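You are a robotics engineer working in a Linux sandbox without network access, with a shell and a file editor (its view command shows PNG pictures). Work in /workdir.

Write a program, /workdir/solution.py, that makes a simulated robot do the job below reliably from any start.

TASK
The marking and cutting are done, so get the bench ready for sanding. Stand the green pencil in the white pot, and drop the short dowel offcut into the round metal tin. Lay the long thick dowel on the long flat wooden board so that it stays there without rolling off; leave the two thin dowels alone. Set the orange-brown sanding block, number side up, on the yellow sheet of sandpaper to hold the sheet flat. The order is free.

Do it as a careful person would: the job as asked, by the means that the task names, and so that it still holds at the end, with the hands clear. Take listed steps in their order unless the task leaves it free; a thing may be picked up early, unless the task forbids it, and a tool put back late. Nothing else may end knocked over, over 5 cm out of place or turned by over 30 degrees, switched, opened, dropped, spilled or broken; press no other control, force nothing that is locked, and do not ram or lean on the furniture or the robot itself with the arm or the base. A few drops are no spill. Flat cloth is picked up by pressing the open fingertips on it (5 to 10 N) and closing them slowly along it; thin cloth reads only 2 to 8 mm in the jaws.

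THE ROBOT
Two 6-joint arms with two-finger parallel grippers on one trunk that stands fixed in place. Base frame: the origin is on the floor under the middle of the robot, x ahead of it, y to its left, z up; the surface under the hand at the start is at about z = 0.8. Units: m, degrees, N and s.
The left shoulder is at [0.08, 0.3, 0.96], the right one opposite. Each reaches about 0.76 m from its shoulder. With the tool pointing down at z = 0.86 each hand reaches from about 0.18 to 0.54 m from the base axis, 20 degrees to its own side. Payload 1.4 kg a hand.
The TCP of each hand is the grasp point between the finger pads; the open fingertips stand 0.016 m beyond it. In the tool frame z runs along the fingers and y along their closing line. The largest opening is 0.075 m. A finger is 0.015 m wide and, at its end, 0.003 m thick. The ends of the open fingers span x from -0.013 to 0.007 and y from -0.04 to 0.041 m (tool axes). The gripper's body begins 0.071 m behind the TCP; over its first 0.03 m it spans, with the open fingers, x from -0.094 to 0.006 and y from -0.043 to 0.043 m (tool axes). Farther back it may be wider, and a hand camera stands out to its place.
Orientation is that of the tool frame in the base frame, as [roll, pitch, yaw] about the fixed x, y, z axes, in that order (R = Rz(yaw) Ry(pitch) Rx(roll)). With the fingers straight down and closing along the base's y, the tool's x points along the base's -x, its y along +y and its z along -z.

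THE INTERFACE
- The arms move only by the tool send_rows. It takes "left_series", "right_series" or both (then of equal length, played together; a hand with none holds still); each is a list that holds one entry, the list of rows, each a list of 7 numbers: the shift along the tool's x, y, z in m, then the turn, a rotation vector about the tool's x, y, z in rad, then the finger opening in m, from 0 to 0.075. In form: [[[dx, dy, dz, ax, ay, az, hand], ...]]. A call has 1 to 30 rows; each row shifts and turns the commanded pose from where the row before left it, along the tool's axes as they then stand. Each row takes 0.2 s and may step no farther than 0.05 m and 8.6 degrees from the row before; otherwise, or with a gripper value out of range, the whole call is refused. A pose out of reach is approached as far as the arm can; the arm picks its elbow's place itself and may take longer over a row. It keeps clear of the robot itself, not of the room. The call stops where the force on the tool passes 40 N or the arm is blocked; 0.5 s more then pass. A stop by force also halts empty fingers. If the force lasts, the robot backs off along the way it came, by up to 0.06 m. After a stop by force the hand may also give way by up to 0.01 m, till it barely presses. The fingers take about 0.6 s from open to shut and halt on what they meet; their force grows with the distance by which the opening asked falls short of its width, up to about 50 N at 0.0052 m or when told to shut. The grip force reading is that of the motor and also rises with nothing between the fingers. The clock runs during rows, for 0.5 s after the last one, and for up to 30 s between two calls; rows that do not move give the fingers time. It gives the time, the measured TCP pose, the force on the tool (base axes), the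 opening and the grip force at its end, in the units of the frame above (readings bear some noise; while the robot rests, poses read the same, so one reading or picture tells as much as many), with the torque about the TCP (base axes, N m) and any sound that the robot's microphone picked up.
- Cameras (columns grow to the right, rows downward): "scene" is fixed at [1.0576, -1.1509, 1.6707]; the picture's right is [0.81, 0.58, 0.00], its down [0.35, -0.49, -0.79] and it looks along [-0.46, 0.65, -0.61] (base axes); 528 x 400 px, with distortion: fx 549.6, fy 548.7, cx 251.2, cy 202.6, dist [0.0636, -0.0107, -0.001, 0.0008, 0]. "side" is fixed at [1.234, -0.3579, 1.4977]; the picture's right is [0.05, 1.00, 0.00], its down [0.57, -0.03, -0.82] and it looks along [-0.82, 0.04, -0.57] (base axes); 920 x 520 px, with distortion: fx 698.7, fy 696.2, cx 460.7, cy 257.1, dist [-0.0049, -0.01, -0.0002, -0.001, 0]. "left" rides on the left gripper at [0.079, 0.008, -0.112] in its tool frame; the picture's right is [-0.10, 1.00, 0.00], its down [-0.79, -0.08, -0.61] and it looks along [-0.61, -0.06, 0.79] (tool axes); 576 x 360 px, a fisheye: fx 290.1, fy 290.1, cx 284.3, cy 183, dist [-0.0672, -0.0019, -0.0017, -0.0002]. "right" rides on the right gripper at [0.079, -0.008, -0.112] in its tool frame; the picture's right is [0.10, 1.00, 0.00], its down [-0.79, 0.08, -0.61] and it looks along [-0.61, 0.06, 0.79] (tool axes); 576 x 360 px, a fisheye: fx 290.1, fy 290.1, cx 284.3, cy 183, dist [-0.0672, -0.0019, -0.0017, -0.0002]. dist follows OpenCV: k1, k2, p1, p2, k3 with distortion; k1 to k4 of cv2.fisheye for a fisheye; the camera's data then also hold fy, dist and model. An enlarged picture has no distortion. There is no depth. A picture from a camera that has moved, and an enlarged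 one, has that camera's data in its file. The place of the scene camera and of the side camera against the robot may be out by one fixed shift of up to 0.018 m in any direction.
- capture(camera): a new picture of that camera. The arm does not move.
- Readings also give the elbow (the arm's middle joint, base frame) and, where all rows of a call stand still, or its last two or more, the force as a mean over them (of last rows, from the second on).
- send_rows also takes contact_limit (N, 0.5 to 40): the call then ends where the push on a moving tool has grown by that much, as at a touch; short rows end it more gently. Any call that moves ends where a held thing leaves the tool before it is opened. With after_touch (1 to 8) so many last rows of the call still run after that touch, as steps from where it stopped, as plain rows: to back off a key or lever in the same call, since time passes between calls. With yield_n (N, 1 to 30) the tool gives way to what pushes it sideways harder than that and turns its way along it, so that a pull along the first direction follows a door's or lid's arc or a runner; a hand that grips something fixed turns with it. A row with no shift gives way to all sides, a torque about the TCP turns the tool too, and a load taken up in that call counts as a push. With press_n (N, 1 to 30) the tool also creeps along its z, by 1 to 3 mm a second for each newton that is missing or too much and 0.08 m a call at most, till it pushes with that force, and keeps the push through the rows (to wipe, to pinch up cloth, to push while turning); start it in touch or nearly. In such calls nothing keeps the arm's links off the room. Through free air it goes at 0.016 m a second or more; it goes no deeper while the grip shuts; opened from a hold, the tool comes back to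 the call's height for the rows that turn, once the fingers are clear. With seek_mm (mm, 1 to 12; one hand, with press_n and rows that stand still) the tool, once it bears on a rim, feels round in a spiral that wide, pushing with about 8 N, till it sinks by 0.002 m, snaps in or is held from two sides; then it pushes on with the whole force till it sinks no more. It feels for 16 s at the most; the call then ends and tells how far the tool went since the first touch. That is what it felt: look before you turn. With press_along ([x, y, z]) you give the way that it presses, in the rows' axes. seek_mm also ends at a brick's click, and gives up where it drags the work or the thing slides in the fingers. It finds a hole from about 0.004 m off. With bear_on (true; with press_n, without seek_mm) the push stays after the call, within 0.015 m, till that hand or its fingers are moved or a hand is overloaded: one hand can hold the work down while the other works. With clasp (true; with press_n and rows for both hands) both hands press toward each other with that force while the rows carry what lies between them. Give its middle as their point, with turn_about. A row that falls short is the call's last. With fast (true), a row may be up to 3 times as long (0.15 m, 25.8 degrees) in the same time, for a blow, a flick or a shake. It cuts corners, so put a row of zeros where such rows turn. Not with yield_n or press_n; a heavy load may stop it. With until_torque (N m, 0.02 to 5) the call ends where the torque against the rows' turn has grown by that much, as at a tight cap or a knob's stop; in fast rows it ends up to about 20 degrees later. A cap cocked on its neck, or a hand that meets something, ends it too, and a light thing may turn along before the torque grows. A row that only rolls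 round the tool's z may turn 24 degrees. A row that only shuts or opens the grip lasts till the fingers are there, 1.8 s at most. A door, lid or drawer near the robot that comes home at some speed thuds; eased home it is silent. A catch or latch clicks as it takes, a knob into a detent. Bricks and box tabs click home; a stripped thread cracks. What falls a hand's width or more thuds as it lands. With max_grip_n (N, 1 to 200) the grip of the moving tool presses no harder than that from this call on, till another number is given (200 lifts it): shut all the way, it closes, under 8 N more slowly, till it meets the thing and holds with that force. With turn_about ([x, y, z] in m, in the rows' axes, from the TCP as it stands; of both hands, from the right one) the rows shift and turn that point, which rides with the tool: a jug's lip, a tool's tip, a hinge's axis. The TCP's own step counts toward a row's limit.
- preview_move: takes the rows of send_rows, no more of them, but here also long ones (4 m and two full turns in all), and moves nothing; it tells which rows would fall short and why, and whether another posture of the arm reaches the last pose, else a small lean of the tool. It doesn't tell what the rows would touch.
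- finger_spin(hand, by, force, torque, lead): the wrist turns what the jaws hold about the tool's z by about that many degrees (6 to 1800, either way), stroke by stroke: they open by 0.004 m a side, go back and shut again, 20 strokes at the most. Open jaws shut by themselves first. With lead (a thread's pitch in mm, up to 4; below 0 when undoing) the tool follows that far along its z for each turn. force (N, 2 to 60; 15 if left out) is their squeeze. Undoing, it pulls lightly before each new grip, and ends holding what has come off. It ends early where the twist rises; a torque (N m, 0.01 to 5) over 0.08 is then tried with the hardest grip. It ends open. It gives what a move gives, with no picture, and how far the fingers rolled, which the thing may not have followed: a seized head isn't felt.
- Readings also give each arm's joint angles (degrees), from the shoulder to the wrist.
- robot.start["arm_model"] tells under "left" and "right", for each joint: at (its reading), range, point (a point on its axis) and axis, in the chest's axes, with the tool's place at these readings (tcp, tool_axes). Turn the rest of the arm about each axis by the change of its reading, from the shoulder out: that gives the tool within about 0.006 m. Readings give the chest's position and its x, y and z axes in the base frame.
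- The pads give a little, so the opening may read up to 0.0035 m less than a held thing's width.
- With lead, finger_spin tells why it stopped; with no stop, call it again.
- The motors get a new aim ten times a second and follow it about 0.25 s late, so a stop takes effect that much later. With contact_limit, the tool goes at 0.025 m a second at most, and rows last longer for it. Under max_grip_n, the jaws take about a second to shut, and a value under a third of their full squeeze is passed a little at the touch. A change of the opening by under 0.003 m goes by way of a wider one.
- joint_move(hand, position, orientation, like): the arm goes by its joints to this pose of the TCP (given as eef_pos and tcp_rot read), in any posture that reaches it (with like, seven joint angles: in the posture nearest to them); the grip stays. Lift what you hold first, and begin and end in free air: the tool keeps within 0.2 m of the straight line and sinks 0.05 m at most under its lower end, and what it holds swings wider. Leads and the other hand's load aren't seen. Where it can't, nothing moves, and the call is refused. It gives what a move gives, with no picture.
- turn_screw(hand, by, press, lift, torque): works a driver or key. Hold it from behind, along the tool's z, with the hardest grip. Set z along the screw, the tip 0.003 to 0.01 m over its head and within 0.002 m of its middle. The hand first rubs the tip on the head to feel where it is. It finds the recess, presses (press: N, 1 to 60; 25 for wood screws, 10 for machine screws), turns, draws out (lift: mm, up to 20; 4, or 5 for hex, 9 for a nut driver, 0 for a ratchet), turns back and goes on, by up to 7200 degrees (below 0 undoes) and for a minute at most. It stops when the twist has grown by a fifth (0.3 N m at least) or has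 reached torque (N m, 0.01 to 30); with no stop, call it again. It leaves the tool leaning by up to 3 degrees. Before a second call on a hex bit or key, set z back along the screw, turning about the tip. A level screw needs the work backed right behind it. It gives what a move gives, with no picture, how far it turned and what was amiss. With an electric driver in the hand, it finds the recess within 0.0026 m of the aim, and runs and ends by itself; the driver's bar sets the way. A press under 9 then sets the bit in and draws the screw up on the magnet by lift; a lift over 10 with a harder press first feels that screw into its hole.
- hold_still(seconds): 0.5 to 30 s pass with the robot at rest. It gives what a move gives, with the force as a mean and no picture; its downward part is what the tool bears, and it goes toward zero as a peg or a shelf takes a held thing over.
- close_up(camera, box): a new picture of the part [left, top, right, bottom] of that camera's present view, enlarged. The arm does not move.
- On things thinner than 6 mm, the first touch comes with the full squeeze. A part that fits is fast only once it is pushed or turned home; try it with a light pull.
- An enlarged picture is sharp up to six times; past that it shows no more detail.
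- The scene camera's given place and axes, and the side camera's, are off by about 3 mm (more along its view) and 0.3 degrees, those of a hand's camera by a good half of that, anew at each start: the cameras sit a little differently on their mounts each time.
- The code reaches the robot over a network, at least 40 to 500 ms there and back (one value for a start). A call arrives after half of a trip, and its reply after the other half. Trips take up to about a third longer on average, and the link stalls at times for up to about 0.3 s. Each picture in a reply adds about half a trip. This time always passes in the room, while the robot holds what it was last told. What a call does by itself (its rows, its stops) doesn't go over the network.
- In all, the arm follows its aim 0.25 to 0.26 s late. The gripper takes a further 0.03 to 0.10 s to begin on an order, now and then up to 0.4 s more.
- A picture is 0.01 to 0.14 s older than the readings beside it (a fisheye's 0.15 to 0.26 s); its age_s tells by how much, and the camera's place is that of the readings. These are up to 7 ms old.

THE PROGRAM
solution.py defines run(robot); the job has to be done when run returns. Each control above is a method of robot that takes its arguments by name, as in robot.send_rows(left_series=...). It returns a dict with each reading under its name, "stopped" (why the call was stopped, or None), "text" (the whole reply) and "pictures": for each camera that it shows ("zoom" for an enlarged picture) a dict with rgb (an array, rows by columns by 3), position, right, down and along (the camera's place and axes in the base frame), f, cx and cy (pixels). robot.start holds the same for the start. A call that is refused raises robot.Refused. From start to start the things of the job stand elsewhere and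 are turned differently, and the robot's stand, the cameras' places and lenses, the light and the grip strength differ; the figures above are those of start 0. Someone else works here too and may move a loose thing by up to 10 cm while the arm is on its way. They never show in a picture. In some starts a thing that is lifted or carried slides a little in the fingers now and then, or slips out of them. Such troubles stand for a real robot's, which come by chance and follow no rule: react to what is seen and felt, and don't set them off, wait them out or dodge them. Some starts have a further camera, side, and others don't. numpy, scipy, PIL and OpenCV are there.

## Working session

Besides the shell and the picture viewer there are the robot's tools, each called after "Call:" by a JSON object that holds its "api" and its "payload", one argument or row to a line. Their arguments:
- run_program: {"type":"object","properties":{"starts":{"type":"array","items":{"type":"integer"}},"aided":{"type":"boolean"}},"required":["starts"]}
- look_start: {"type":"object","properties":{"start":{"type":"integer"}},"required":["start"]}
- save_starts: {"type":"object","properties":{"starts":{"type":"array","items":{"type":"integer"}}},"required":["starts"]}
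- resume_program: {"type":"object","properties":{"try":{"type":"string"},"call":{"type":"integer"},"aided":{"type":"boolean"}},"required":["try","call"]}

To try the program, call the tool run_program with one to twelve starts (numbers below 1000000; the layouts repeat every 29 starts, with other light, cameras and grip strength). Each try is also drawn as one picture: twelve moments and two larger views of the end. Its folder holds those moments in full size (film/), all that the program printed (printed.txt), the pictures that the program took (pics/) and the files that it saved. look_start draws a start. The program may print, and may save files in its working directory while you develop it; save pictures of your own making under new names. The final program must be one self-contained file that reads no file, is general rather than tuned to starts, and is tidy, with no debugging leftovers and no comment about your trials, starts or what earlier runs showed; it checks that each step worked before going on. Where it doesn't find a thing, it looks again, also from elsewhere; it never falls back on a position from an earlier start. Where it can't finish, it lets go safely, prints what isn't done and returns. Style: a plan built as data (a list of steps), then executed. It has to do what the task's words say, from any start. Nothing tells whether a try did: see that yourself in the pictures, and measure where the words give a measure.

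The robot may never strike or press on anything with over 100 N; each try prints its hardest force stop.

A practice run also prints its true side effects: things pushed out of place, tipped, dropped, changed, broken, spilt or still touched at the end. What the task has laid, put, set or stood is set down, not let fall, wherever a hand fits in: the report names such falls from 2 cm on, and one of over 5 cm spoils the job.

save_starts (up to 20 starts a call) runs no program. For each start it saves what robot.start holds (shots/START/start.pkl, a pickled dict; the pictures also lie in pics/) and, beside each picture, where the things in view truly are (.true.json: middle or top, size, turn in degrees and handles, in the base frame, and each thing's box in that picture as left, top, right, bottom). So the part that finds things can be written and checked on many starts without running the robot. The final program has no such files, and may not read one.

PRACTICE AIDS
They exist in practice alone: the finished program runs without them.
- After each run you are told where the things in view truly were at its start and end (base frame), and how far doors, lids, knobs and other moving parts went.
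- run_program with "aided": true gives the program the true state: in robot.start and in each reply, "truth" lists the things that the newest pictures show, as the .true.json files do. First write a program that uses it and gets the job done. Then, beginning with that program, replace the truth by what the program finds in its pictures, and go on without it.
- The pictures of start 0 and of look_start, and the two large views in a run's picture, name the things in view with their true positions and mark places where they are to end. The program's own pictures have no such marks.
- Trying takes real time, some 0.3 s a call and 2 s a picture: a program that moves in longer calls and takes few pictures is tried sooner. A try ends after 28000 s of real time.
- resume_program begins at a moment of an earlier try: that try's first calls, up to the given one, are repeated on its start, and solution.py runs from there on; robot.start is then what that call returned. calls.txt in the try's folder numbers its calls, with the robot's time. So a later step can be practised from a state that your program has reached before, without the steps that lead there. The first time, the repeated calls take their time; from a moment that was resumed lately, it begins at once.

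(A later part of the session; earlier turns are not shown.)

```bash
cd /workdir; cat parts/30_vision.py
```

```text
# ---------------------------------------------------------------- the things and how they look

class Kind:
    """A thing's body, the part of it that shows a clear outline, and its colour class."""

    def __init__(self, corners, tone, yaws=(0.0,), shown=None, spacing=0.006, opening=OPEN, topples=False):
        self.body = Solid(corners, spacing)
        self.shown = self.body if shown is None else Solid(shown, spacing)
        self.tone, self.turns = tone, turn(np.outer(np.radians(yaws), UP))
        if topples:
            self.turns = np.vstack([self.turns, turn(np.outer(np.radians(ANY_YAW[::4]), UP)) @ turn([0, np.pi / 2, 0])])
        self.size = np.ptp(self.body.corners, axis=0)
        self.rest = BENCH_Z + self.size[2] / 2
        middle, half = self.shown.corners.mean(0), np.ptp(self.shown.corners, axis=0) / 2
        self.core = middle + np.random.default_rng(0).uniform(-0.6, 0.6, (12, 3)) * half
        self.inset = min(0.006, half[1])
        self.long = self.size[0] > 0.5
        self.width, self.opening = self.size[1], opening
        self.dots = np.vstack([self.body.corners, self.body.middles[::1 + len(self.body.middles) // 150]])


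ANY_YAW = np.arange(0, 180, 5)
LENGTHWISE = np.arange(60, 120, 1.0)
KINDS = {
    "board": Kind(slab(0.66, 0.089, 0.038, 0.002), "pale", LENGTHWISE, spacing=0.012),
    "dowel": Kind(rod(0.762, 0.016), "pale", LENGTHWISE, spacing=0.012, opening=0.048),
    "thin dowel": Kind(rod(0.914, 0.008, 12), "pale", LENGTHWISE, spacing=0.02),
    "other thin dowel": Kind(rod(0.914, 0.008, 12), "pale", LENGTHWISE, spacing=0.02),
    "pot": Kind(can(0.1, 0.039), "white"),
    "tin": Kind(can(0.07, 0.05), "metal", shown=can(0.002, 0.05, 32) + UP * 0.034),
    "block": Kind(slab(0.12, 0.064, 0.032, 0.003), "cork", ANY_YAW),
    "sheet": Kind(slab(0.14, 0.115, 0.0005), "yellow", ANY_YAW),
    "pencil": Kind(rod(0.172, 0.004, 12), "green", ANY_YAW, shown=rod(0.133, 0.0038, 12), opening=0.024),
    "grey block": Kind(slab(0.12, 0.064, 0.032, 0.003), "white", ANY_YAW),
    "offcut": Kind(can(0.03, 0.0155), "pale", opening=0.045, topples=True),
}
BYSTANDERS = ("thin dowel", "other thin dowel", "grey block")
# Weights on (log R, log G, log B) under which a thing of each colour class stands out from the bench by about 1.
EDGE_WEIGHTS = {"pale": [(0, 0.5, 1.0)],
                "white": [(0, 0.5, 1.0), (-2, 0, 2)],
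                "metal": [(-2.5, 0, 2.5), (0, 0.7, 0.7)],
                "cork": [(4, 0, -2.5), (2.5, -3, 0), (4, 0, -4), (0, -1.5, 2.5)],
                "yellow": [(1, 2, -2.4)],
                "green": [(-2, 2, 0)]}
HAND_SIGHT = 0.6  # a hand's camera shows farther things too coarsely


def apart(name, first, second):
    """How far the outline of a thing lies apart between two poses."""
    corners = KINDS[name].body.corners
    return np.linalg.norm(first.out(corners)[:, None] - second.out(corners), axis=-1).min(1).max()


def ramp(value, low, high):
    return np.clip((value - low) / (high - low), 0, 1)


def tones_of(shade):
    """How much each pixel belongs to each colour class, from its log colour relative to the bench."""
    light, green, blue = shade[..., 1], shade[..., 1] - shade[..., 0], shade[..., 2] - shade[..., 1]
    neutral = ramp(green + blue, 0.18, 0.32)
    yellow = ramp(-blue, 0.17, 0.25) * ramp(light, 0.0, 0.2) * ramp(-green, -0.25, -0.15)
    return {"pale": ramp(light + blue, 0.22, 0.45) * ramp(-green, -0.6, -0.45),
            "white": neutral * ramp(light, -0.3, 0.1),
            "metal": neutral * ramp(-light, -0.7, -0.2),
            "yellow": yellow,
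            "cork": ramp(0.4 * np.maximum(light, 0) - green - blue, 0.11, 0.2) * (1 - yellow),
            "green": ramp(green - 0.85 * np.maximum(blue, 0), 0.1, 0.25)}


def sample(image, pixels):
    """Interpolated values of an image at pixel places of any shape."""
    flat = pixels.reshape(-1, 2).astype(np.float32)
    count = len(flat)
    flat = np.vstack([flat, np.zeros((1000 - count % 1000, 2), np.float32)])
    values = cv2.remap(image, flat.reshape(-1, 1000, 2), None, cv2.INTER_LINEAR, borderMode=cv2.BORDER_REPLICATE)
    return values.reshape(len(flat), -1)[:count].reshape(pixels.shape[:-1] + image.shape[2:])


class View:
    """One picture, with its lens and the pose (x right, y down, z along) that it was taken from."""

    def __init__(self, camera, picture):
        self.camera = camera
        self.rgb = np.asarray(picture["rgb"])
        self.focal = np.array([picture["f"], picture.get("fy", picture["f"])])
        self.centre = np.array([picture["cx"], picture["cy"]])
        self.dist = np.array(picture.get("dist", np.zeros(5)), float)
        self.fisheye = picture.get("model") == "fisheye"
        axes = np.array([picture["right"], picture["down"], picture["along"]]).T
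        self.told = self.pose = Pose(picture["position"], Rotation.from_matrix(axes).as_matrix())
        self.shade = np.log(cv2.GaussianBlur(self.rgb.astype(np.float32), (0, 0), 0.6) + 8)
        self.tones, self.robot_parts, self.masks, self.moved = {}, [], {}, []
        self.seen, self.doubted = set(), set()  # things that it shows in their places, and that it speaks against

    def project(self, points):
        """Pixel places of points, and whether each is inside the picture."""
        local = self.pose.into(points)
        across, depth, d = local[..., :2], local[..., 2:], self.dist
        if self.fisheye:
            radius = np.linalg.norm(across, axis=-1, keepdims=True) + 1e-9
            angle = np.arctan2(radius, depth)
            seen, s = (angle < 1.07) & (np.hypot(radius, depth) < HAND_SIGHT), np.minimum(angle, 1.4) ** 2
            plane = across / radius * angle * (1 + s * (d[0] + s * (d[1] + s * (d[2] + s * d[3]))))
        else:
            plane = across / np.maximum(depth, 0.01)
            s = (plane ** 2).sum(-1, keepdims=True)
            seen = (depth > 0.01) & (s < 1.5)
            plane = plane * (1 + s * (d[0] + s * (d[1] + s * d[4])) + 2 * plane @ d[[3, 2], None]) + s * d[[3, 2]]
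        pixels = plane * self.focal + self.centre
        inside = (pixels > 2) & (pixels < np.array(self.rgb.shape[1::-1]) - 3)
        return pixels, seen[..., 0] & inside.all(-1)

    def pixel_slopes(self, points):
        """d pixel / d point, as (n, 2, 3)."""
        pixels = self.project(points + 1e-5 * np.eye(4, 3)[:, None])[0]
        return np.moveaxis(pixels[:3] - pixels[3], 0, -1) / 1e-5

    def hidden(self, points, placed, margin=0.002, depth=1.0):
        """Whether the line of sight to each point meets one of the placed solids before that relative depth."""
        hidden = np.zeros(len(points), bool)
        for solid, pose in placed:
            hidden |= solid.crossing(pose.into(self.pose.p), pose.into(points), margin) < depth
        return hidden

    def covered(self, key, placed):
        """A mask of the pixels in which the placed solids appear; it is kept under the key."""
        if key not in self.masks:
            height, width = self.rgb.shape[:2]
            step = max(3, width // 200)
            grid = np.stack(np.meshgrid(np.arange(0, width, step), np.arange(0, height, step)), -1) + (step - 1) / 2
            lens = np.array([[self.focal[0], 0, self.centre[0]], [0, self.focal[1], self.centre[1]], [0, 0, 1]])
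            undistort = cv2.fisheye.undistortPoints if self.fisheye else cv2.undistortPoints
            plane = undistort(grid.reshape(-1, 1, 2), lens, self.dist)[:, 0]
            rays = self.pose.out(unit(np.c_[plane, np.ones(len(plane))]))
            mask = self.hidden(rays, placed, 0.002, 3.0).reshape(grid.shape[:2])
            self.masks[key] = mask.repeat(step, 0).repeat(step, 1)[:height, :width]
        return self.masks[key]

    def bench_shade(self):
        """The bench's own log colour: the middle value of the brown pixels on the work area."""
        grid = np.stack(np.meshgrid(np.arange(0.35, 0.8, 0.01), np.arange(-0.7, 0.3, 0.01), BENCH_Z), -1)
        pixels, seen = self.project(grid.reshape(-1, 3))
        shades = sample(self.shade, pixels[seen])
        return np.median(shades[shades[:, 0] - shades[:, 2] > 0.25], axis=0)


def silhouette(solid, pose, eye, skip_near_end=False):
    """The edge pieces on a solid's outline: their middles, their spans and the outward directions."""
    to_eye = pose.into(eye) - solid.middles
    left_seen = (solid.left * to_eye).sum(1) > 0
    on_outline = left_seen != ((solid.right * to_eye).sum(1) > 0)
    if skip_near_end:  # end grain is as dark as the bench
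        on_outline &= abs(np.where(left_seen, solid.left[:, 0], solid.right[:, 0])) < 0.5
    outward = unit(np.cross(solid.spans[on_outline], to_eye[on_outline]))
    outward *= np.sign((outward * (solid.left + solid.right)[on_outline]).sum(1))[:, None]
    return pose.out(solid.middles[on_outline]), solid.spans[on_outline] @ pose.R.T, outward @ pose.R.T


class Outline:
    """The pieces of a thing's outline that a view should show, in pixels."""

    def __init__(self, view, kind, pose, in_front=(), alike=()):
        points, spans, outward = silhouette(kind.shown, pose, view.pose.p, kind.long)
        pixels, seen = view.project(points)
        seen[seen] = ~(view.hidden(points[seen], in_front) | view.hidden(points[seen], alike, depth=np.inf))
        lengths = np.linalg.norm(spans, axis=1)
        self.share = lengths[seen].sum() / max(lengths.sum(), 1e-9)
        self.view, self.tone = view, kind.tone
        self.points, self.pixels = points[seen], pixels[seen]
        self.slopes = view.pixel_slopes(self.points)
        along = np.einsum("nij,nj->ni", self.slopes, spans[seen])
        self.normals = unit(along[:, ::-1] * [1, -1])
        self.normals *= np.sign(np.einsum("ni,nij,nj->n", self.normals, self.slopes, outward[seen]))[:, None]
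        # Offsets are counted in pixels, or in steps of 0.6 mm where the picture is finer than the shapes are known.
        self.grain = np.maximum(1, 0.0006 * np.linalg.norm(self.slopes[:, 0], axis=1))[:, None]
        self.weights = np.minimum(np.linalg.norm(along, axis=1) / 10 / self.grain[:, 0], 1)

    def motion(self, origin):
        """d pixel / d nudge of the pieces about an origin, as (n, 2, 6)."""
        return np.concatenate([self.slopes, np.cross((self.points - origin)[:, None], self.slopes)], -1)

    def edges(self, reach):
        """For each piece, the offset of the likeliest edge near it, and how clear that edge is."""
        steps = np.arange(-reach - 1.5, reach + 1.6, 0.5)
        probes = self.pixels[:, None] + steps[:, None] * (self.normals * self.grain)[:, None]
        profile = sample(self.view.shade, probes)
        drop = ((profile[:, :-4] - profile[:, 4:]) @ np.array(EDGE_WEIGHTS[self.tone]).T).max(-1)
        before, here, after, steps = drop[:, :-2], drop[:, 1:-1], drop[:, 2:], steps[3:-3]
        strength = np.where((here >= before) & (here >= after), here, 0)
        pick = np.arange(len(drop)), (np.minimum(strength, 0.6) * np.exp(-(steps / reach) ** 2)).argmax(1)
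        bend = np.minimum(before - 2 * here + after, -1e-6)[pick]
        offsets = steps[pick[1]] + np.clip(0.25 * (before - after)[pick] / bend, -0.5, 0.5)
        return offsets, ramp(strength[pick], 0.1, 0.25)

    def support(self):
        """The part of the outline that has an edge right under it; a thing's foot, often in shade, counts less."""
        offsets, clear = self.edges(3)
        weights = self.weights * (0.4 + 0.6 * ramp(self.points[:, 2] - BENCH_Z, 0.005, 0.028))
        return (weights * clear * ramp(-abs(offsets), -2.0, -1.2)).sum() / (weights.sum() + 1e-9)


def match_scores(view, kind, tone_map, pose, shifts, count=200):
    """How well the thing's colour fills its outline and ends there, for shifted copies of a pose; NaN is hidden."""
    points, spans, outward = silhouette(kind.shown, pose, view.pose.p, kind.long)
    lengths = np.linalg.norm(spans, axis=1)
    pick = np.searchsorted(np.cumsum(lengths), (np.arange(count) + 0.5) / count * lengths.sum())
    probes = np.vstack([points[pick] - kind.inset * outward[pick], points[pick] + 0.007 * outward[pick],
                        pose.out(kind.core)])
    pixels, seen = view.project(probes + shifts[:, None])
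    inside, outside, core = np.split(np.where(seen, sample(tone_map, pixels), np.nan), [count, 2 * count], axis=1)
    filled = (np.nansum(core, 1) + 0.5) / (np.isfinite(core).sum(1) + 1)
    return np.nansum(1.3 * inside - 0.3 - np.nan_to_num(outside, nan=0.4), 1) / count * np.sqrt(filled)


def search(view, kind, tone_map, low, high, height):
    """The best-matching level poses with their middles in a region, as (score, pose), best first."""
    step = max(0.006, kind.size[0] / 70)
    xs, ys = (np.arange(a, b, step) for a, b in zip(low, high))
    places = np.stack(np.meshgrid(xs, ys, height), -1).reshape(-1, 3)
    pixels, seen = view.project(places + kind.core.mean(0))
    spread = max(1, int(0.02 * view.focal[0] / np.linalg.norm(places.mean(0) - view.pose.p)))
    likely = cv2.dilate(np.nan_to_num(tone_map), np.ones((spread, spread)))
    places = places[seen & (sample(likely, pixels) > 0.6)]
    if not len(places):
        return []
    middle = places.mean(0)
    scores = np.array([match_scores(view, kind, tone_map, Pose(middle, R), places - middle, 32) for R in kind.turns])
    scores -= 0.08 * (kind.turns[:, 2, 2, None] < 0.5)
    turns, scores, found = kind.turns[scores.argmax(0)], scores.max(0), []
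    for _ in range(4):
        k = scores.argmax()
        if scores[k] < 0.1:
            break
        found.append(polish(view, kind, tone_map, Pose(places[k], turns[k])))
        scores[np.linalg.norm(places - places[k], axis=1) < 0.03] = 0
    return sorted(found, key=lambda entry: -entry[0])


def polish(view, kind, tone_map, pose):
    """The best match close to a pose, as (score, pose)."""
    yaw_step, along = np.radians(1 if kind.long else 5), flat_pose(0, 0, 0, heading(pose.R[:, 0])).R
    for step in (0.004, 0.002, 0.001):
        grid = np.stack(np.meshgrid(np.arange(-3, 4) * max(1, kind.size[0] / 0.2), np.arange(-3, 4), 0), -1)
        shifts = step * grid.reshape(-1, 3) @ along.T
        turned = [pose.nudged(np.r_[0, 0, 0, UP * k * yaw_step * step / 0.008]) for k in (0, -1, 1)]
        scores = np.array([match_scores(view, kind, tone_map, option, shifts) for option in turned])
        k, j = np.unravel_index((scores - 0.02 * np.linalg.norm(shifts, axis=1)).argmax(), scores.shape)
        pose = turned[k].shifted(shifts[j])
    return scores[k, j], pose


def vacated(view, kind, tone_map, old, new):
    """Whether the picture shows bare the places that a thing would have left by moving from one pose to another."""
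    points = old.out(kind.core)
    points = points[~view.hidden(points, [(kind.body, new)], depth=np.inf)]
    pixels, seen = view.project(points)
    tones = sample(tone_map, pixels[seen])
    tones = tones[np.isfinite(tones)]
    return len(points) < 3 or (len(tones) >= 2 and (tones > 0.5).mean() < 0.25)


def slide_search(view, kind, tone_map, pose, tool):
    """The best match among the poses that a held thing can slide or swivel to between the pads."""
    shifts = np.stack(np.meshgrid(np.arange(-0.03, 0.031, 0.003), 0, np.arange(-0.006, 0.025, 0.003)), -1)
    shifts = shifts.reshape(-1, 3) @ tool.R.T
    angles = np.linspace(-1, 1, 31) * min(0.6, 0.1 / kind.size[0])
    swivelled = [tool @ Pose(R=turn([0, angle, 0])) @ tool.inverse() @ pose for angle in angles]
    scores = np.array([match_scores(view, kind, tone_map, option, shifts, 60) for option in swivelled])
    scores -= 3 * np.linalg.norm(shifts, axis=1) + 0.2 * abs(angles)[:, None]
    k, j = np.unravel_index(scores.argmax(), scores.shape)
    return swivelled[k].shifted(shifts[j])
```

```bash
cd /workdir; cat parts/40_world.py
```

```text
# ---------------------------------------------------------------- what is believed about the bench and the robot

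WORK_AREA = (np.array([0.2, -0.85]), np.array([0.92, 0.5]))
FRESH = np.array([0.02, 0.02, 1e-4, 1e-4, 1e-4, 0.1])
SLIDING = np.array([0.006, 0.001, 0.004, 0.01, 0.1, 0.01])
HELD = np.array([0.001, 0.0005, 0.0005, 0.005, 0.008, 0.005])


class World:
    """One Gaussian estimate of the cameras' errors, the arms' calibration and the things' places."""

    def __init__(self):
        self.mean, self.cov, self.slots = np.zeros(0), np.zeros((0, 0)), {}
        self.anchors, self.bench_shades, self.joints, self.widths = {}, {}, {}, {}
        self.loads = dict.fromkeys(HANDS)  # (name, tool pose in the thing's frame)
        self.inside = {}  # things that were let go in a vessel
        self.origins = {}  # where things were taken from
        self.astray = set(KINDS)  # things that may be far from where they are believed
        self.sightings = {name: [] for name in KINDS}  # for each picture, (pose, merit) of what looked like it
        for key in ("picture", *KINDS):
            self.define(key, FRESH)
        self.define("shift", [0.01] * 3)
        for camera in ("scene", "side"):
            self.define(camera, [0.003] * 3 + [0.004] * 3)
        for hand in HANDS:
            self.define((hand, "joints"), np.radians([0.8, 0.8, 0.8, 4, 3, 4]))
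            self.define((hand, "base"), [0.014] * 3 + [0.004, 0.008, 0.002])
            self.define((hand, "mount"), [0.001] * 3 + [0.002] * 3)

    def define(self, key, sigma, axes=None):
        """Start a group of unknowns anew, with these standard deviations (along axes, for a nudge)."""
        if key not in self.slots:
            self.slots[key] = slice(len(self.mean), len(self.mean) + len(sigma))
            self.mean, self.cov = np.pad(self.mean, (0, len(sigma))), np.pad(self.cov, (0, len(sigma)))
        slot = self.slots[key]
        spread = np.diag(sigma) if axes is None else np.kron(np.eye(2), axes) * sigma
        self.mean[slot], self.cov[slot], self.cov[:, slot] = 0, 0, 0
        self.cov[slot, slot] = spread @ spread.T

    def loosen(self, key, sigma):
        self.cov[self.slots[key], self.slots[key]] += np.diag(np.square(sigma))

    def value(self, key):
        return self.mean[self.slots[key]]

    # things

    def put(self, name, pose, sigma=FRESH, axes=None):
        self.anchors[name] = pose
        self.define(name, sigma, axes)

    def release(self, name, pose):
        """Believe a pose only vaguely, in the ways that the thing can move: on its support, or between the pads."""
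        holder = self.holder(name)
        self.put(name, pose, *((SLIDING, self.tool(holder).R) if holder else (FRESH,)))

    def holder(self, name):
        return next((hand for hand, load in self.loads.items() if load and load[0] == name), None)

    def take_hold(self, hand, name):
        self.loads[hand] = name, self.pose(name).inverse() @ self.tool(hand)

    def lose_hold(self, hand):
        """The load has left the fingers and lies on what is below it. Returns its name."""
        name, self.loads[hand] = self.loads[hand][0], None
        pose = self.pose(name)
        height = KINDS[name].rest + KINDS["board"].size[2] * self.over_board(pose, 0.0)
        self.put(name, flat_pose(*pose.p[:2], height, heading(pose.R[:, 0])))
        return name

    def forget(self, name):
        self.anchors.pop(name, None)
        self.lose_track(name)

    def lose_track(self, name):
        self.astray.add(name)
        self.sightings[name] = []

    def knows(self, name):
        return name in self.anchors

    def pose(self, name):
        return self.anchors[name].nudged(self.value(name))

    def bodies(self, without=()):
        return [(KINDS[name].body, self.pose(name)) for name in self.anchors if name not in (*without, "sheet")]

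    # arms

    def move_arm(self, hand, joints, width):
        self.joints[hand], self.widths[hand] = joints, width
        if self.loads[hand]:
            name, grip = self.loads[hand]
            self.put(name, self.tool(hand) @ grip.inverse(), HELD, self.tool(hand).R)

    def base(self, hand):
        return Pose(SHOULDER[hand]).nudged(self.value((hand, "base")))

    def links(self, hand, joints):
        return [self.base(hand) @ link for link in link_poses(joints + self.value((hand, "joints")))]

    def tool(self, hand, joints=None):
        """Where the tool truly is at these joint readings (by default the latest)."""
        return self.links(hand, self.joints[hand] if joints is None else joints)[5] @ TOOL_AT_ZERO

    def reach(self, hand, tool):
        """The joint readings at which the tool truly is at this pose."""
        return joints_for(self.base(hand).inverse() @ tool) - self.value((hand, "joints"))

    def arm_parts(self, hand, joints=None, width=None):
        """The arm as placed solids: fingers, palm, camera, links."""
        links = self.links(hand, self.joints[hand] if joints is None else joints)
        tool, half = links[5] @ TOOL_AT_ZERO, (self.widths[hand] if width is None else width) / 2
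        return ([(solid, tool @ Pose((0, side * half, 0))) for side, solid in FINGERS]
                + [(solid, tool) for solid in PALM + CAMERA_PARTS] + [(solid, links[k]) for k, solid in ARM_LINKS])

    # pictures

    def place_view(self, view):
        """Set the view's pose and what it sees of the robot; returns d pose / d unknowns."""
        slopes, hand = np.zeros((6, len(self.mean))), view.camera
        slopes[:, self.slots["picture"]] = np.eye(6)
        if hand in HANDS:
            joints = self.joints[hand]
            mount = (Pose(SHOULDER[hand]) @ link_poses(joints)[5] @ TOOL_AT_ZERO).inverse() @ view.told
            tool = self.tool(hand)
            pose = tool @ mount.nudged(self.value((hand, "mount")))
            for k, link in enumerate(self.links(hand, joints)):
                axis = link.R @ JOINT_AXES[k]
                slopes[:, self.slots[hand, "joints"].start + k] = np.r_[
                    np.cross(axis, pose.p - link.out(JOINT_POINTS[k])), axis]
            slopes[:, self.slots[hand, "base"]] = np.block([[np.eye(3), np.cross(pose.p - SHOULDER[hand], np.eye(3))],
                                                            [np.zeros((3, 3)), np.eye(3)]])
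            slopes[:, self.slots[hand, "mount"]] = np.kron(np.eye(2), tool.R)
        else:
            pose = view.told.nudged(self.value(view.camera)).shifted(self.value("shift"))
            slopes[:, self.slots[view.camera]] = np.eye(6)
            slopes[:3, self.slots["shift"]] = np.eye(3)
        view.pose = pose.nudged(self.value("picture"))
        view.robot_parts = [(solid, Pose()) for solid in TRUNK]
        for other in HANDS:
            view.robot_parts += self.arm_parts(other)[:len(FINGERS) + len(PALM) if other == hand else None]
        return slopes

    def outline(self, view, name):
        others = [n for n in self.anchors if n not in (name, "sheet")]
        alike = [n for n in others if KINDS[n].tone == KINDS[name].tone and {n, name} != {"dowel", "board"}]
        placed = {n: (KINDS[n].body, self.pose(n)) for n in others}
        return Outline(view, KINDS[name], self.pose(name), view.robot_parts + list(placed.values()),
                       [placed[n] for n in alike])

    def align(self, view):
        """Coarse step for a view whose pose is still vague: try many poses against the things' colours."""
        random, start = np.random.default_rng(0), self.mean.copy()
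        for scale, tries in ((1.0, 3000), (0.4, 1000), (0.15, 1000)):
            slopes = self.place_view(view)
            outlines = [self.outline(view, name) for name in self.anchors]
            spread = slopes @ self.cov @ slopes.T
            nudges = random.multivariate_normal(np.zeros(6), spread * scale ** 2, tries)
            moves = [-np.einsum("pij,nj->npi", o.motion(view.pose.p)[::2], nudges) for o in outlines]
            if not any(move.size for move in moves):
                return
            blur = np.clip(np.concatenate(moves, 1).std() / 3, 1.5, 6)
            total = nudges + slopes @ (self.mean - start)
            scores = -0.15 * (total @ np.linalg.inv(spread) * total).sum(1)
            for outline, move in zip(outlines, moves):
                tone_map = cv2.GaussianBlur(view.tones[outline.tone], (0, 0), blur)
                pixels, step = outline.pixels[::2] + move, blur * outline.normals[::2]
                scores += (sample(tone_map, pixels - step) - sample(tone_map, pixels + step)) @ outline.weights[::2]
            gain = self.cov @ slopes.T @ np.linalg.inv(spread)
            for name in self.anchors:
                gain[self.slots[name]] = 0
            self.mean = self.mean + gain @ nudges[np.argsort(-scores)[:3]].mean(0)

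    def fit(self, view, names, prior, reaches):
        """Move the estimate till the named things' outlines lie on the picture's edges; returns its covariance."""
        prior_weight = np.linalg.inv(self.cov)
        weight = prior_weight
        for reach in reaches:
            view_slopes, rows, offsets, weights = self.place_view(view), [], [], []
            for name in names:
                outline = self.outline(view, name)
                across = (outline.normals / outline.grain)[:, None]
                row = -(across @ outline.motion(view.pose.p))[:, 0] @ view_slopes
                row[:, self.slots[name]] += (across @ outline.motion(self.pose(name).p))[:, 0]
                offset, clear = outline.edges(reach)
                rows.append(row)
                offsets.append(offset)
                weights.append(clear * outline.weights / (1 + outline.weights.sum() / 40))
            if not rows:
                break
            rows, offsets, weights = (np.concatenate(part) for part in (rows, offsets, weights))
            step = np.zeros(len(self.mean))
            for _ in range(4):
                trust = weights / (1 + ((offsets - rows @ step) / (reach / 2.5)) ** 2) ** 2
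                weight = prior_weight + rows.T @ (rows * trust[:, None])
                step = np.linalg.solve(weight, rows.T @ (trust * offsets) + prior_weight @ (prior - self.mean))
            self.mean = self.mean + step
        self.place_view(view)
        return np.linalg.inv(weight)

    def tone_map(self, view, name):
        """The thing's colour class in a view, NaN where the robot or another thing is."""
        covered = view.covered("robot", view.robot_parts)
        for other in self.anchors.keys() - {name, "sheet"}:
            covered = covered | view.covered(other, [(KINDS[other].body, self.pose(other))])
        return np.where(covered, np.nan, view.tones[KINDS[name].tone]).astype(np.float32)

    def merit(self, view, name, tone_map):
        """How well the believed pose fits the picture: by its edges alone, and together with its colour."""
        outline = self.outline(view, name)
        support = outline.support() * (outline.share > 0.2)
        colour = match_scores(view, KINDS[name], tone_map, self.pose(name), np.zeros((1, 3)))[0]
        return support, support * (0.7 + 0.3 * ramp(outline.share, 0.2, 0.7)) + colour

    def over_board(self, pose, margin):
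        """Whether the middle of a thing is over the board, that far inside its long edges."""
        reach = KINDS["board"].size[:2] / 2 - margin
        return self.knows("board") and (abs(self.pose("board").into(pose.p)[:2]) < reach).all()

    def candidates(self, view, name, tone_map):
        """Poses in which a loose thing may be, going by its colour."""
        kind, (low, high) = KINDS[name], WORK_AREA
        if name not in self.astray:
            middle = self.pose(name).p[:2]
            low, high = np.maximum(low, middle - 0.14), np.minimum(high, middle + 0.14)
        found = search(view, kind, tone_map, low, high, kind.rest)
        if name != "board":
            found = [(score, pose) for score, pose in found if not self.over_board(pose, -0.3 * kind.width)]
        if name == "dowel" and self.knows("board") and name in self.astray:
            middle = self.pose("board").p[:2]
            on_top = search(view, kind, tone_map, middle - 0.1, middle + 0.1, kind.rest + KINDS["board"].size[2])
            found += [(score, pose) for score, pose in on_top if self.over_board(pose, 0.0)]
        return [pose for score, pose in found if score > 0.25]

    def backing(self, name, pose):
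        """How much earlier pictures speak for a small stray thing being in this pose."""
        if name not in self.astray or KINDS[name].long:
            return 0.0
        pose = pose.shifted(-self.value("shift"))
        return sum(max((merit for other, merit in sighted if apart(name, other, pose) < 0.018), default=0.0)
                   for sighted in self.sightings[name])

    def rival(self, view, name):
        """A pose that explains the pictures clearly better than the one believed, or None."""
        kind, tone_map, holder = KINDS[name], self.tone_map(view, name), self.holder(name)
        best, starts, to_beat, old, sighted = None, [], 0.0, None, []
        margin = 0.06 if kind.long else 0.2
        if self.knows(name):
            old = self.pose(name)
            starts = [old]
            to_beat = self.merit(view, name, tone_map)[1] + self.backing(name, old) + margin
        if holder:
            starts.append(slide_search(view, kind, tone_map, old, self.tool(holder)))
        else:
            starts += self.candidates(view, name, tone_map)
        saved = self.mean.copy(), self.cov.copy(), dict(self.anchors)
        for start in starts:
            self.release(name, start)
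            self.fit(view, [name], self.mean.copy(), (5, 3, 2))
            pose, (support, merit) = self.pose(name), self.merit(view, name, tone_map)
            fits = support > 0.6 and merit > 0.85
            if fits and name not in self.astray and not vacated(view, kind, tone_map, old, pose):
                view.doubted.add(name)
            elif fits:
                sighted.append((pose.shifted(-self.value("shift")), merit))
                merit += self.backing(name, pose) - (8 * apart(name, old, pose) if holder else 0)
                if merit > to_beat:
                    best = pose
                to_beat = max(to_beat, merit + margin * (start is old and not (holder or name in self.astray)))
            self.mean, self.cov, self.anchors = (part.copy() for part in saved)
            self.place_view(view)
        self.sightings[name].append(sighted)
        return best

    def patch_area(self, view, name, hue):
        """The area in the middle of a thing's top, or of a vessel's mouth, that stands out in this hue."""
        kind, step = KINDS[name], 0.002
        grid = np.stack(np.meshgrid(*[np.arange(-0.05, 0.05, step)] * 2, kind.size[2] / 2), -1).reshape(-1, 3)
        points = self.pose(name).out(grid[np.hypot(grid[:, 0], grid[:, 1]) < kind.width / 2 - 0.008])
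        pixels, seen = view.project(points)
        seen &= ~view.hidden(points, view.robot_parts + self.bodies([name]), 0.006)
        if seen.mean() < 0.4:
            return 0.0
        values = sample(view.shade, pixels[seen]) @ hue
        return (values > np.median(values) + 0.11).sum() * step ** 2

    def observe(self, camera, picture, wanted=()):
        """Take in a picture: register it, follow the known things and seek the wanted ones. Returns the view."""
        view = View(camera, picture)
        self.define("picture", [7e-4] * 3 + [2e-3] * 3 if camera in HANDS else [2e-4] * 6)
        for name in self.anchors:
            self.loosen(name, [4e-4, 4e-4, 0, 0, 0, 2e-4 / KINDS[name].size[0]])
        if camera in HANDS:
            self.loosen((camera, "base"), [5e-4] * 3 + [0] * 3)
            self.loosen((camera, "joints"), [7e-4] * 6)
        self.place_view(view)
        if camera not in self.bench_shades:
            self.bench_shades[camera] = view.bench_shade()
        view.tones = tones_of(view.shade - self.bench_shades[camera])
        prior = self.mean.copy()
        if self.anchors:
            self.align(view)
            self.fit(view, list(self.anchors), prior, (8, 5, 3, 2))
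        from_above = view.pose.R[2, 2] < -0.35  # a level view has glare and little depth
        outlines = {name: self.outline(view, name) for name in self.anchors
                    if from_above and name not in (*wanted, *BYSTANDERS) and not self.holder(name)}
        doubtful = [name for name, outline in outlines.items() if outline.share > 0.4 and outline.support() < 0.35]
        for name in (*wanted, *doubtful):
            pose = self.rival(view, name)
            if pose is not None:
                view.moved.append(name)
                view.masks.pop(name, None)
                self.release(name, pose)
                prior[self.slots[name]] = 0
        if view.moved:
            self.fit(view, list(self.anchors), prior, (5, 3))
        outlines = {name: self.outline(view, name) for name in self.anchors}
        view.share = {name: outline.share for name, outline in outlines.items()}
        view.support = {name: outline.support() for name, outline in outlines.items()}
        view.seen = {name for name in outlines if view.support[name] > 0.5 and view.share[name] > 0.15}
        view.doubted |= {name for name in outlines if view.support[name] < 0.4 and view.share[name] > 0.15}
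        self.cov = self.fit(view, [name for name in outlines if view.support[name] > 0.4], prior, (3, 2))
        self.astray -= {name for name in view.seen if KINDS[name].long or self.backing(name, self.pose(name)) > 2}
        for name in view.seen:
            if self.holder(name):
                self.take_hold(self.holder(name), name)
        return view
```

```bash
cd /workdir; cat parts/50_planning.py
```

```text
# ---------------------------------------------------------------- room to move

HOLLOW = {"pot": 0.005, "tin": 0.002}  # wall thickness
ENOUGH = 0.025
PARKED = np.radians([0, -5, 0, 80, 0, 0])
OVERHEAD_Z = BENCH_Z + 0.135
POT_FLOOR = 0.009
POKE_GAP = 0.006
PENCIL_SWAY = Solid(lathe([(0.05, 0.036), (0.1, 0.068), (0.135, 0.02)], 2, 12), 1.0)  # over the pot's middle


def distance_to(solid, points, wall=None):
    """How far points in a solid's own frame are from it; with a wall, it is an open round vessel."""
    low, high = solid.corners.min(0), solid.corners.max(0)
    gap = np.maximum(low - points, points - high).max(-1)
    near = gap < 2 * ENOUGH
    if wall is None:
        gap[near] = solid.gap(points[near])
    else:
        x, y, z = points[near].T
        across = abs(np.hypot(x, y) - high[0] + wall / 2) - wall / 2
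        gap[near] = np.where(z > high[2], np.hypot(np.maximum(across, 0), z - high[2]), across)
    return gap


def dots(solid):
    return np.vstack([solid.corners, solid.middles])


def finger_dots(opening):
    return np.vstack([dots(solid) + (0, side * opening / 2, 0) for side, solid in FINGERS])


def slack(world, hand, joints, opening, load=None, touching=()):
    """For each posture, the room that the hand and its load (name, grip) have beyond their safety margins.

    The fingers and the load may be in contact with what is named in touching."""
    links = world.links(hand, joints)
    tool = links[5] @ TOOL_AT_ZERO
    body = np.concatenate([tool.out(np.vstack([dots(solid) for solid in PALM + CAMERA_PARTS])),
                           links[3].out(dots(ARM_LINKS[3][1]))], 1)
    groups = [(body, 0.008, ()), (tool.out(finger_dots(opening)), 0.003, touching)]
    if load:
        groups.append(((tool @ load[1].inverse()).out(KINDS[load[0]].dots), 0.003, touching))
    obstacles = [(name, KINDS[name].body, world.pose(name)) for name in world.anchors
                 if name != "sheet" and not (load and name == load[0])]
    if world.knows("pot") and world.inside.get("pencil") == "pot":
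        obstacles.append(("pencil", PENCIL_SWAY, world.pose("pot")))
    obstacles += [("robot", solid, Pose()) for solid in TRUNK]
    obstacles += [("robot", *part) for part in world.arm_parts(other_hand(hand))]
    spare = np.full(len(joints), ENOUGH)
    for points, margin, allowed in groups:
        if "bench" not in allowed:
            spare = np.minimum(spare, points[..., 2].min(1) - BENCH_Z - margin)
        low, high = points.min((0, 1)) - 2 * ENOUGH, points.max((0, 1)) + 2 * ENOUGH
        for name, solid, pose in obstacles:
            corners = pose.out(solid.corners)
            if name not in allowed and (corners.max(0) > low).all() and (corners.min(0) < high).all():
                spare = np.minimum(spare, distance_to(solid, pose.into(points), HOLLOW.get(name)).min(1) - margin)
    for points, *_ in groups[:2]:
        spare = np.minimum(spare, above_clutter(world, points).min(1))
    return spare


def above_clutter(world, points):
    """Tools of unknown shape lie to both sides of the job's things: how far points are clear of those strips."""
    sides = [world.pose(name).p[1] for name in ("pot", "sheet", "block") if world.knows(name)]
    y, z = points[..., 1], points[..., 2]
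    beyond = np.maximum(min(sides, default=0) - y, y - max(sides, default=0))
    return np.maximum(0.18 - beyond, z - BENCH_Z - np.clip(beyond - 0.15, 0.075, 0.15))


def between(start, end):
    return np.linspace(start, end, 2 + int(abs(end - start).max() / 0.03))


def way_along(poses):
    """The distance covered up to each of a series of poses, turns included."""
    turns = Rotation.from_matrix(poses.R[1:] @ poses.R[:-1].swapaxes(1, 2)).magnitude()
    return np.r_[0, np.cumsum(np.hypot(np.linalg.norm(np.diff(poses.p, axis=0), axis=1), 0.3 * turns) + 1e-9)]


def raised(world, hand, joints, height):
    """The posture with the tool that much higher, as far as the joints allow."""
    tool = world.tool(hand, joints).shifted(UP * height)
    return np.clip(world.reach(hand, tool), JOINT_LOW + 0.1, JOINT_HIGH - 0.1)


def overhead(world, hand, tool):
    """The posture straight over a tool pose at which the fingers are higher than any of the job's things."""
    return raised(world, hand, world.reach(hand, tool), max(0.0, OVERHEAD_Z - tool.p[2]))


def is_free(world, hand, tool, back, opening, touching):
    """Whether the last stretch to a tool pose is still free."""
    joints = world.reach(hand, tool.shifted(np.outer((0, 0.4, 1), back)))
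    return slack(world, hand, joints, opening, world.loads[hand], touching).min() > -0.002


def route(world, hand, goal, opening):
    """A short way to a posture that keeps well clear of everything, as close-set postures, or None."""
    ends, load = np.array([world.joints[hand], goal]), world.loads[hand]
    needed = min(0.004, slack(world, hand, ends, opening, load).min() - 0.003)
    heights = world.tool(hand, ends).p[:, 2]
    levels = [heights, *(np.maximum(heights, heights.min() + up) for up in (0.02, 0.04, 0.07, 0.11, 0.16, 0.22, 0.28)),
              heights + 0.03, heights + 0.07, heights + (0.07, 0), heights + (0, 0.05)]
    ways = [[raised(world, hand, q, level - z) for q, z, level in zip(ends, heights, pair) if level > z]
            for pair in levels]
    # Where the wrist turns much, it may do so early or late, or over the parking place.
    for first, last in [way for way in ways if len(way) == 2]:
        ways += [[first, np.r_[first[:3], last[3:]], last], [first, np.r_[last[:3], first[3:]], last]]
    ways += [[way[0], PARKED, way[1]] for way in ways if len(way) == 2]
    best, least = None, np.inf
    for way in ways:
        stops = [ends[0], *way, ends[1]]
        path = np.vstack([between(a, b) for a, b in zip(stops, stops[1:])])
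        steps = np.gradient(way_along(world.tool(hand, path)))
        if steps.sum() < least:
            spare = slack(world, hand, path, opening, load)
            cost = steps @ (1 + 40 * ramp(-spare, -ENOUGH, 0) ** 2)
            if spare.min() >= needed and cost < least:
                best, least = path, cost
    return best


# ---------------------------------------------------------------- where to take hold and where to let go

class Options:
    """Tool poses to choose from, each with a cost and the shift to the pose that it is approached from."""

    def __init__(self, tools, costs, backs):
        self.tools, self.costs, self.backs = tools, costs, np.broadcast_to(backs, tools.p.shape)

    def ranked(self, world, hand, opening, load=None, touching=(), limit=np.inf, count=120):
        """The reachable and free ones, as (cost, tool, back), cheapest first."""
        joints = np.stack([world.reach(hand, self.tools.shifted(part * self.backs)) for part in (0, 0.4, 1)], 1)
        room = joint_room(joints).min(1)
        costs = np.where(room > 2, self.costs + 4 * ramp(-room, -14, -2) ** 2, np.inf)
        order, found = np.argsort(costs)[:(costs < limit).sum()], []
        for batch in np.array_split(order, range(count, len(order), count))[:6]:
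            if len(batch) and not (found and costs[batch[0]] > min(found)[0]):
                spare = slack(world, hand, joints[batch].reshape(-1, 6), opening, load, touching).reshape(-1, 3).min(1)
                found += [(costs[k] + 4 * ramp(-s, -0.01, 0) ** 2, k) for k, s in zip(batch, spare) if s > 0]
        return [(cost, self.tools[k], self.backs[k]) for cost, k in sorted(found) if cost < limit]


def combinations(*values):
    return [column.ravel() for column in np.meshgrid(*values)]


def grips(pose, name, yaw, tilt, roll, along, depth, gap, costs, rise=0.0):
    """Tool poses that straddle a thing: its middle line lies at least depth beyond the TCP, and the fingertips stay
    gap above what it rests on. Yaw and along refer to the thing's own x axis."""
    kind = KINDS[name]
    R = pose.R @ Rotation.from_euler("ZX", np.c_[yaw, roll], degrees=True).as_matrix() @ tool_axes(0 * yaw, tilt)
    tips = box((-0.008, -kind.opening / 2, TIP), (0.007, kind.opening / 2, TIP))
    lowest = (R[:, 2] @ tips.T).min(1)
    depth = np.maximum(depth, (gap - kind.size[2] / 2 - rise - lowest) / -R[:, 2, 2])
    tools = Pose(pose.out(along[:, None] * (1, 0, 0)) + np.outer(rise, UP) - depth[:, None] * R[:, :, 2], R)
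    return Options(tools, costs, (kind.size[2] + 0.035) * unit(UP - 0.7 * R[:, :, 2]))


def dowel_grips(pose):
    yaw, tilt, roll, along = combinations([0, 180], [0, -10, 10], np.arange(-20, 21, 10), [0, -0.01, 0.01])
    costs = (tilt / 15) ** 2 + (roll / 12) ** 2 + (along / 0.007) ** 2
    return grips(pose, "dowel", yaw, tilt, roll, along, 0.005, 0.004, costs)


def pencil_grips(pose):
    yaw, tilt, roll, along = combinations([0, 180], np.arange(-45, 46, 15), [0, -8, 8], [-0.055, -0.04, 0.04, 0.055])
    costs = (tilt / 35) ** 2 + (roll / 4) ** 2 + 0.3 * (abs(along) > 0.05)
    return grips(pose, "pencil", yaw, tilt, roll, along, 0.0, -0.004, costs)


def offcut_grips(pose):
    yaw, tilt, roll, rise = combinations(np.arange(0, 360, 10), [-15, 0, 15, 25, 35, 42, 48, 53, 56, 59],
                                         [0, -10, 10, -20, 20], [0.001, 0.006, 0.013])
    costs = (tilt / 35) ** 2 + (roll / 6) ** 2 + (rise / 0.009) ** 2
    if abs(pose.R[2, 2]) < 0.5:
        costs += 12 * np.sin(np.radians(2 * yaw)) ** 2
    level = flat_pose(*pose.p, heading(pose.R[:, 1]))
    return grips(level, "offcut", yaw, tilt, roll, 0 * yaw, 0.004, 0.004, costs, rise)


def block_grips(pose):
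    yaw, tilt, roll, along = combinations([0, 180], [-40, -30, -15, 0, 15, 30, 40, 48, 52], np.arange(-15, 16, 5),
                                          [0, -0.02, 0.02, -0.038, 0.038])
    costs = (tilt / 35) ** 2 + (roll / 4) ** 2 + (along / 0.03) ** 2
    return grips(pose, "block", yaw, tilt, roll, along, 0.004, 0.004, costs)


def level_spots(support, height, grip, yaw, x, y, costs, lift):
    """Tool poses that put a thing level at (x, y, yaw) in its support's frame."""
    places = Pose(np.c_[x, y, np.full(len(x), height)], turn(np.outer(np.radians(yaw), UP)))
    return Options(support @ places @ grip, costs, UP * lift)


def along_board(board, grip):
    yaw, x = combinations([0, 180], [0, -0.025, 0.025])
    height = (KINDS["board"].size[2] + KINDS["dowel"].size[2]) / 2
    return level_spots(board, height, grip, yaw, x, 0 * x, (x / 0.025) ** 2, 0.028)


def onto_sheet(sheet, grip):
    yaw, x, y = combinations(np.arange(0, 360, 10), [0, -0.01, 0.01], [0, -0.012, 0.012])
    costs = 3 * np.sin(np.radians(yaw)) ** 2 + (np.hypot(x, y) / 0.012) ** 2
    return level_spots(sheet, KINDS["block"].size[2] / 2, grip, yaw, x, y, costs, 0.028)


def into_tin(tin, grip):
    """The offcut hangs in or just over the tin, whichever way up."""
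    yaw, tilt, height, inward = combinations(np.arange(-180, 180, 15), [0, 15, 30, 40, 50, 60],
                                             [-0.005, 0.015, 0.03, 0.045, 0.06], [0, 0.012])
    R = tool_axes(yaw, tilt)
    middles = tin.p + np.outer(height, UP) - inward[:, None] * unit(R[:, :, 2] * (1, 1, 0))
    costs = (tilt / 60) ** 2 + 30 * height + 40 * inward
    backs = (0.08 - height)[:, None] * (UP - 0.3 * R[:, :, 2] * (1, 1, 0))
    return Options(Pose(middles - R @ grip.inverse().p, R), costs, backs)


def into_pot(pot, grip):
    """The pencil's longer free end goes down to the pot's floor, upright or leaning a little."""
    lean, way, spin = combinations([0, 8, 15, 22], np.arange(0, 360, 45), np.arange(0, 360, 12))
    keep = (lean > 0) | (way == 0)
    lean, way, spin = np.radians([lean[keep], way[keep], spin[keep]])
    end = np.sign(grip.p[0])
    tipped = turn(lean[:, None] * np.c_[-np.sin(way), np.cos(way), 0 * way])
    R = tipped @ turn(np.outer(spin, UP)) @ turn([0, -end * np.pi / 2, 0])
    upward, depth = tipped[:, :, 2], KINDS["pot"].size[2] / 2 - POT_FLOOR
    middles = pot.p + upward * (KINDS["pencil"].size[0] / 2 - depth / upward[:, 2:])
    return Options(Pose(middles, R) @ grip, (np.degrees(lean) / 14) ** 2, upward * 0.128)


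def onto_bench(origin, grip):
    """Back on the bench, at or near the pose that the thing was taken from."""
    yaw, x, y = combinations([0, -20, 20], *[np.arange(-0.06, 0.061, 0.02)] * 2)
    turned = Pose(origin.p + np.c_[x, y, 0 * x], turn(np.outer(np.radians(yaw), UP)) @ origin.R)
    return Options(turned @ grip, (yaw / 20) ** 2 + (np.hypot(x, y) / 0.03) ** 2, UP * 0.03)


def pokes(face):
    """Tool poses with the shut fingertips just before a point on an upright face; its frame's x points inward."""
    yaw, tilt, spin = combinations(np.arange(-70, 71, 10), np.arange(25, 61, 5), [0, -45, 45, -90, 90])
    R = tool_axes(yaw, tilt) @ turn(np.outer(np.radians(spin), UP))
    tips = box((-0.008, -0.003, TIP), (0.007, 0.003, TIP))
    foremost = np.einsum("nij,nj->ni", R, tips[(R[:, 0] @ tips.T).argmax(1)])
    tools = face @ Pose((-POKE_GAP, 0, 0) - foremost, R)
    return Options(tools, (tilt / 45) ** 2 + (spin / 90) ** 2, 0.04 * UP - 0.01 * face.R[:, 0] - 0.02 * tools.R[:, :, 2])


def views_onto(point):
    """Tool poses from which the hand's camera looks as steeply as may be down on a point, past the fingers."""
    way, slant, spin, aside, distance = combinations(np.arange(-90, 91, 30), np.arange(0, 51, 10), np.arange(0, 360, 20),
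                                                     np.radians([15, 25]), [0.19, 0.23, 0.28])
    sight = tool_axes(way, slant)
    R = sight @ turn(np.outer(np.radians(spin), UP)) @ turn(np.outer(aside, (0, 1, 0)))
    return Options(Pose(point - distance[:, None] * sight[:, :, 2] - R @ CAMERA_PLACE, R), (slant / 15) ** 2, 0.0)


Choice = namedtuple("Choice", "cost hand tool back")


def choose_spot(world, step, hand, grip, limit=np.inf):
    """The best way to put down a thing held with this grip, or None."""
    kind = KINDS[step.thing]
    ranked = step.spots(world.pose(step.target), grip).ranked(
        world, hand, kind.width + 0.014, (step.thing, grip), step.rests_on, limit, 30)
    return Choice(ranked[0][0], hand, *ranked[0][1:]) if ranked else None


def choose_grip(world, step, pose=None):
    """The best way to take a thing so that it can also be put where the step wants it, or None."""
    pose, best = pose or world.pose(step.thing), Choice(np.inf, None, None, None)
    for hand in HANDS:
        for cost, tool, back in step.grips(pose).ranked(world, hand, KINDS[step.thing].opening, None,
                                                        (step.thing, "bench"), best.cost):
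            spot = cost < best.cost and choose_spot(world, step, hand, pose.inverse() @ tool, best.cost - cost)
            if spot:
                best = Choice(cost + spot.cost, hand, tool, back)
    return best if best.hand else None


Clasp = namedtuple("Clasp", "cost faces pokes motion")


def choose_clasp(world, step, present):
    """How to slide a block between both hands' fingertips to where it is easier to grip than now, or None."""
    name, best = step.thing, Clasp(present.cost if present else np.inf, None, None, None)
    pose, half = world.pose(name), KINDS[name].size[0] / 2
    frame = flat_pose(*pose.p, heading(pose.R[:, 0]) % 180)
    faces = {"right": frame @ flat_pose(-half, 0.012, 0.002), "left": frame @ flat_pose(half, 0.012, 0.002, 180)}
    starts = {hand: pokes(faces[hand]).ranked(world, hand, 0.0)[:15] for hand in HANDS}
    for inward, angle in itertools.product((0.0, 0.04, 0.07, 0.1), (0, -15, 15, -30, 30)):
        parts = np.linspace(0, 1, 20)
        motion = pose.nudged(np.outer(parts, (-inward, 0, 0, 0, 0, np.radians(angle)))) @ pose.inverse()
        outcome = (motion @ pose)[-1]
        grip = choose_grip(world, step, outcome)
        on_sheet = abs(world.pose("sheet").into(outcome.out(KINDS[name].dots))) < KINDS["sheet"].size / 2
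        cost = (grip.cost if grip else np.inf) + 10 * inward + abs(angle) / 20 + 5 * on_sheet[:, :2].all(1).any()
        chosen, imagined = {}, copy.copy(world)
        for hand in HANDS if cost < best.cost else ():
            for poke_cost, tool, back in starts[hand]:
                joints = world.reach(hand, motion @ tool)
                spare = slack(imagined, hand, joints[::3], 0.0, (name, pose.inverse() @ tool), ("bench", "robot"))
                if joint_room(joints).min() > 2 and spare.min() > np.clip(spare[0] - 0.002, 0, 0.005):
                    chosen[hand] = Choice(poke_cost, hand, tool, back)
                    imagined.joints = {**world.joints, hand: joints[0]}
                    break
        if len(chosen) == len(HANDS):
            best = Clasp(cost, faces, chosen, motion)
    return best if best.pokes else None
```

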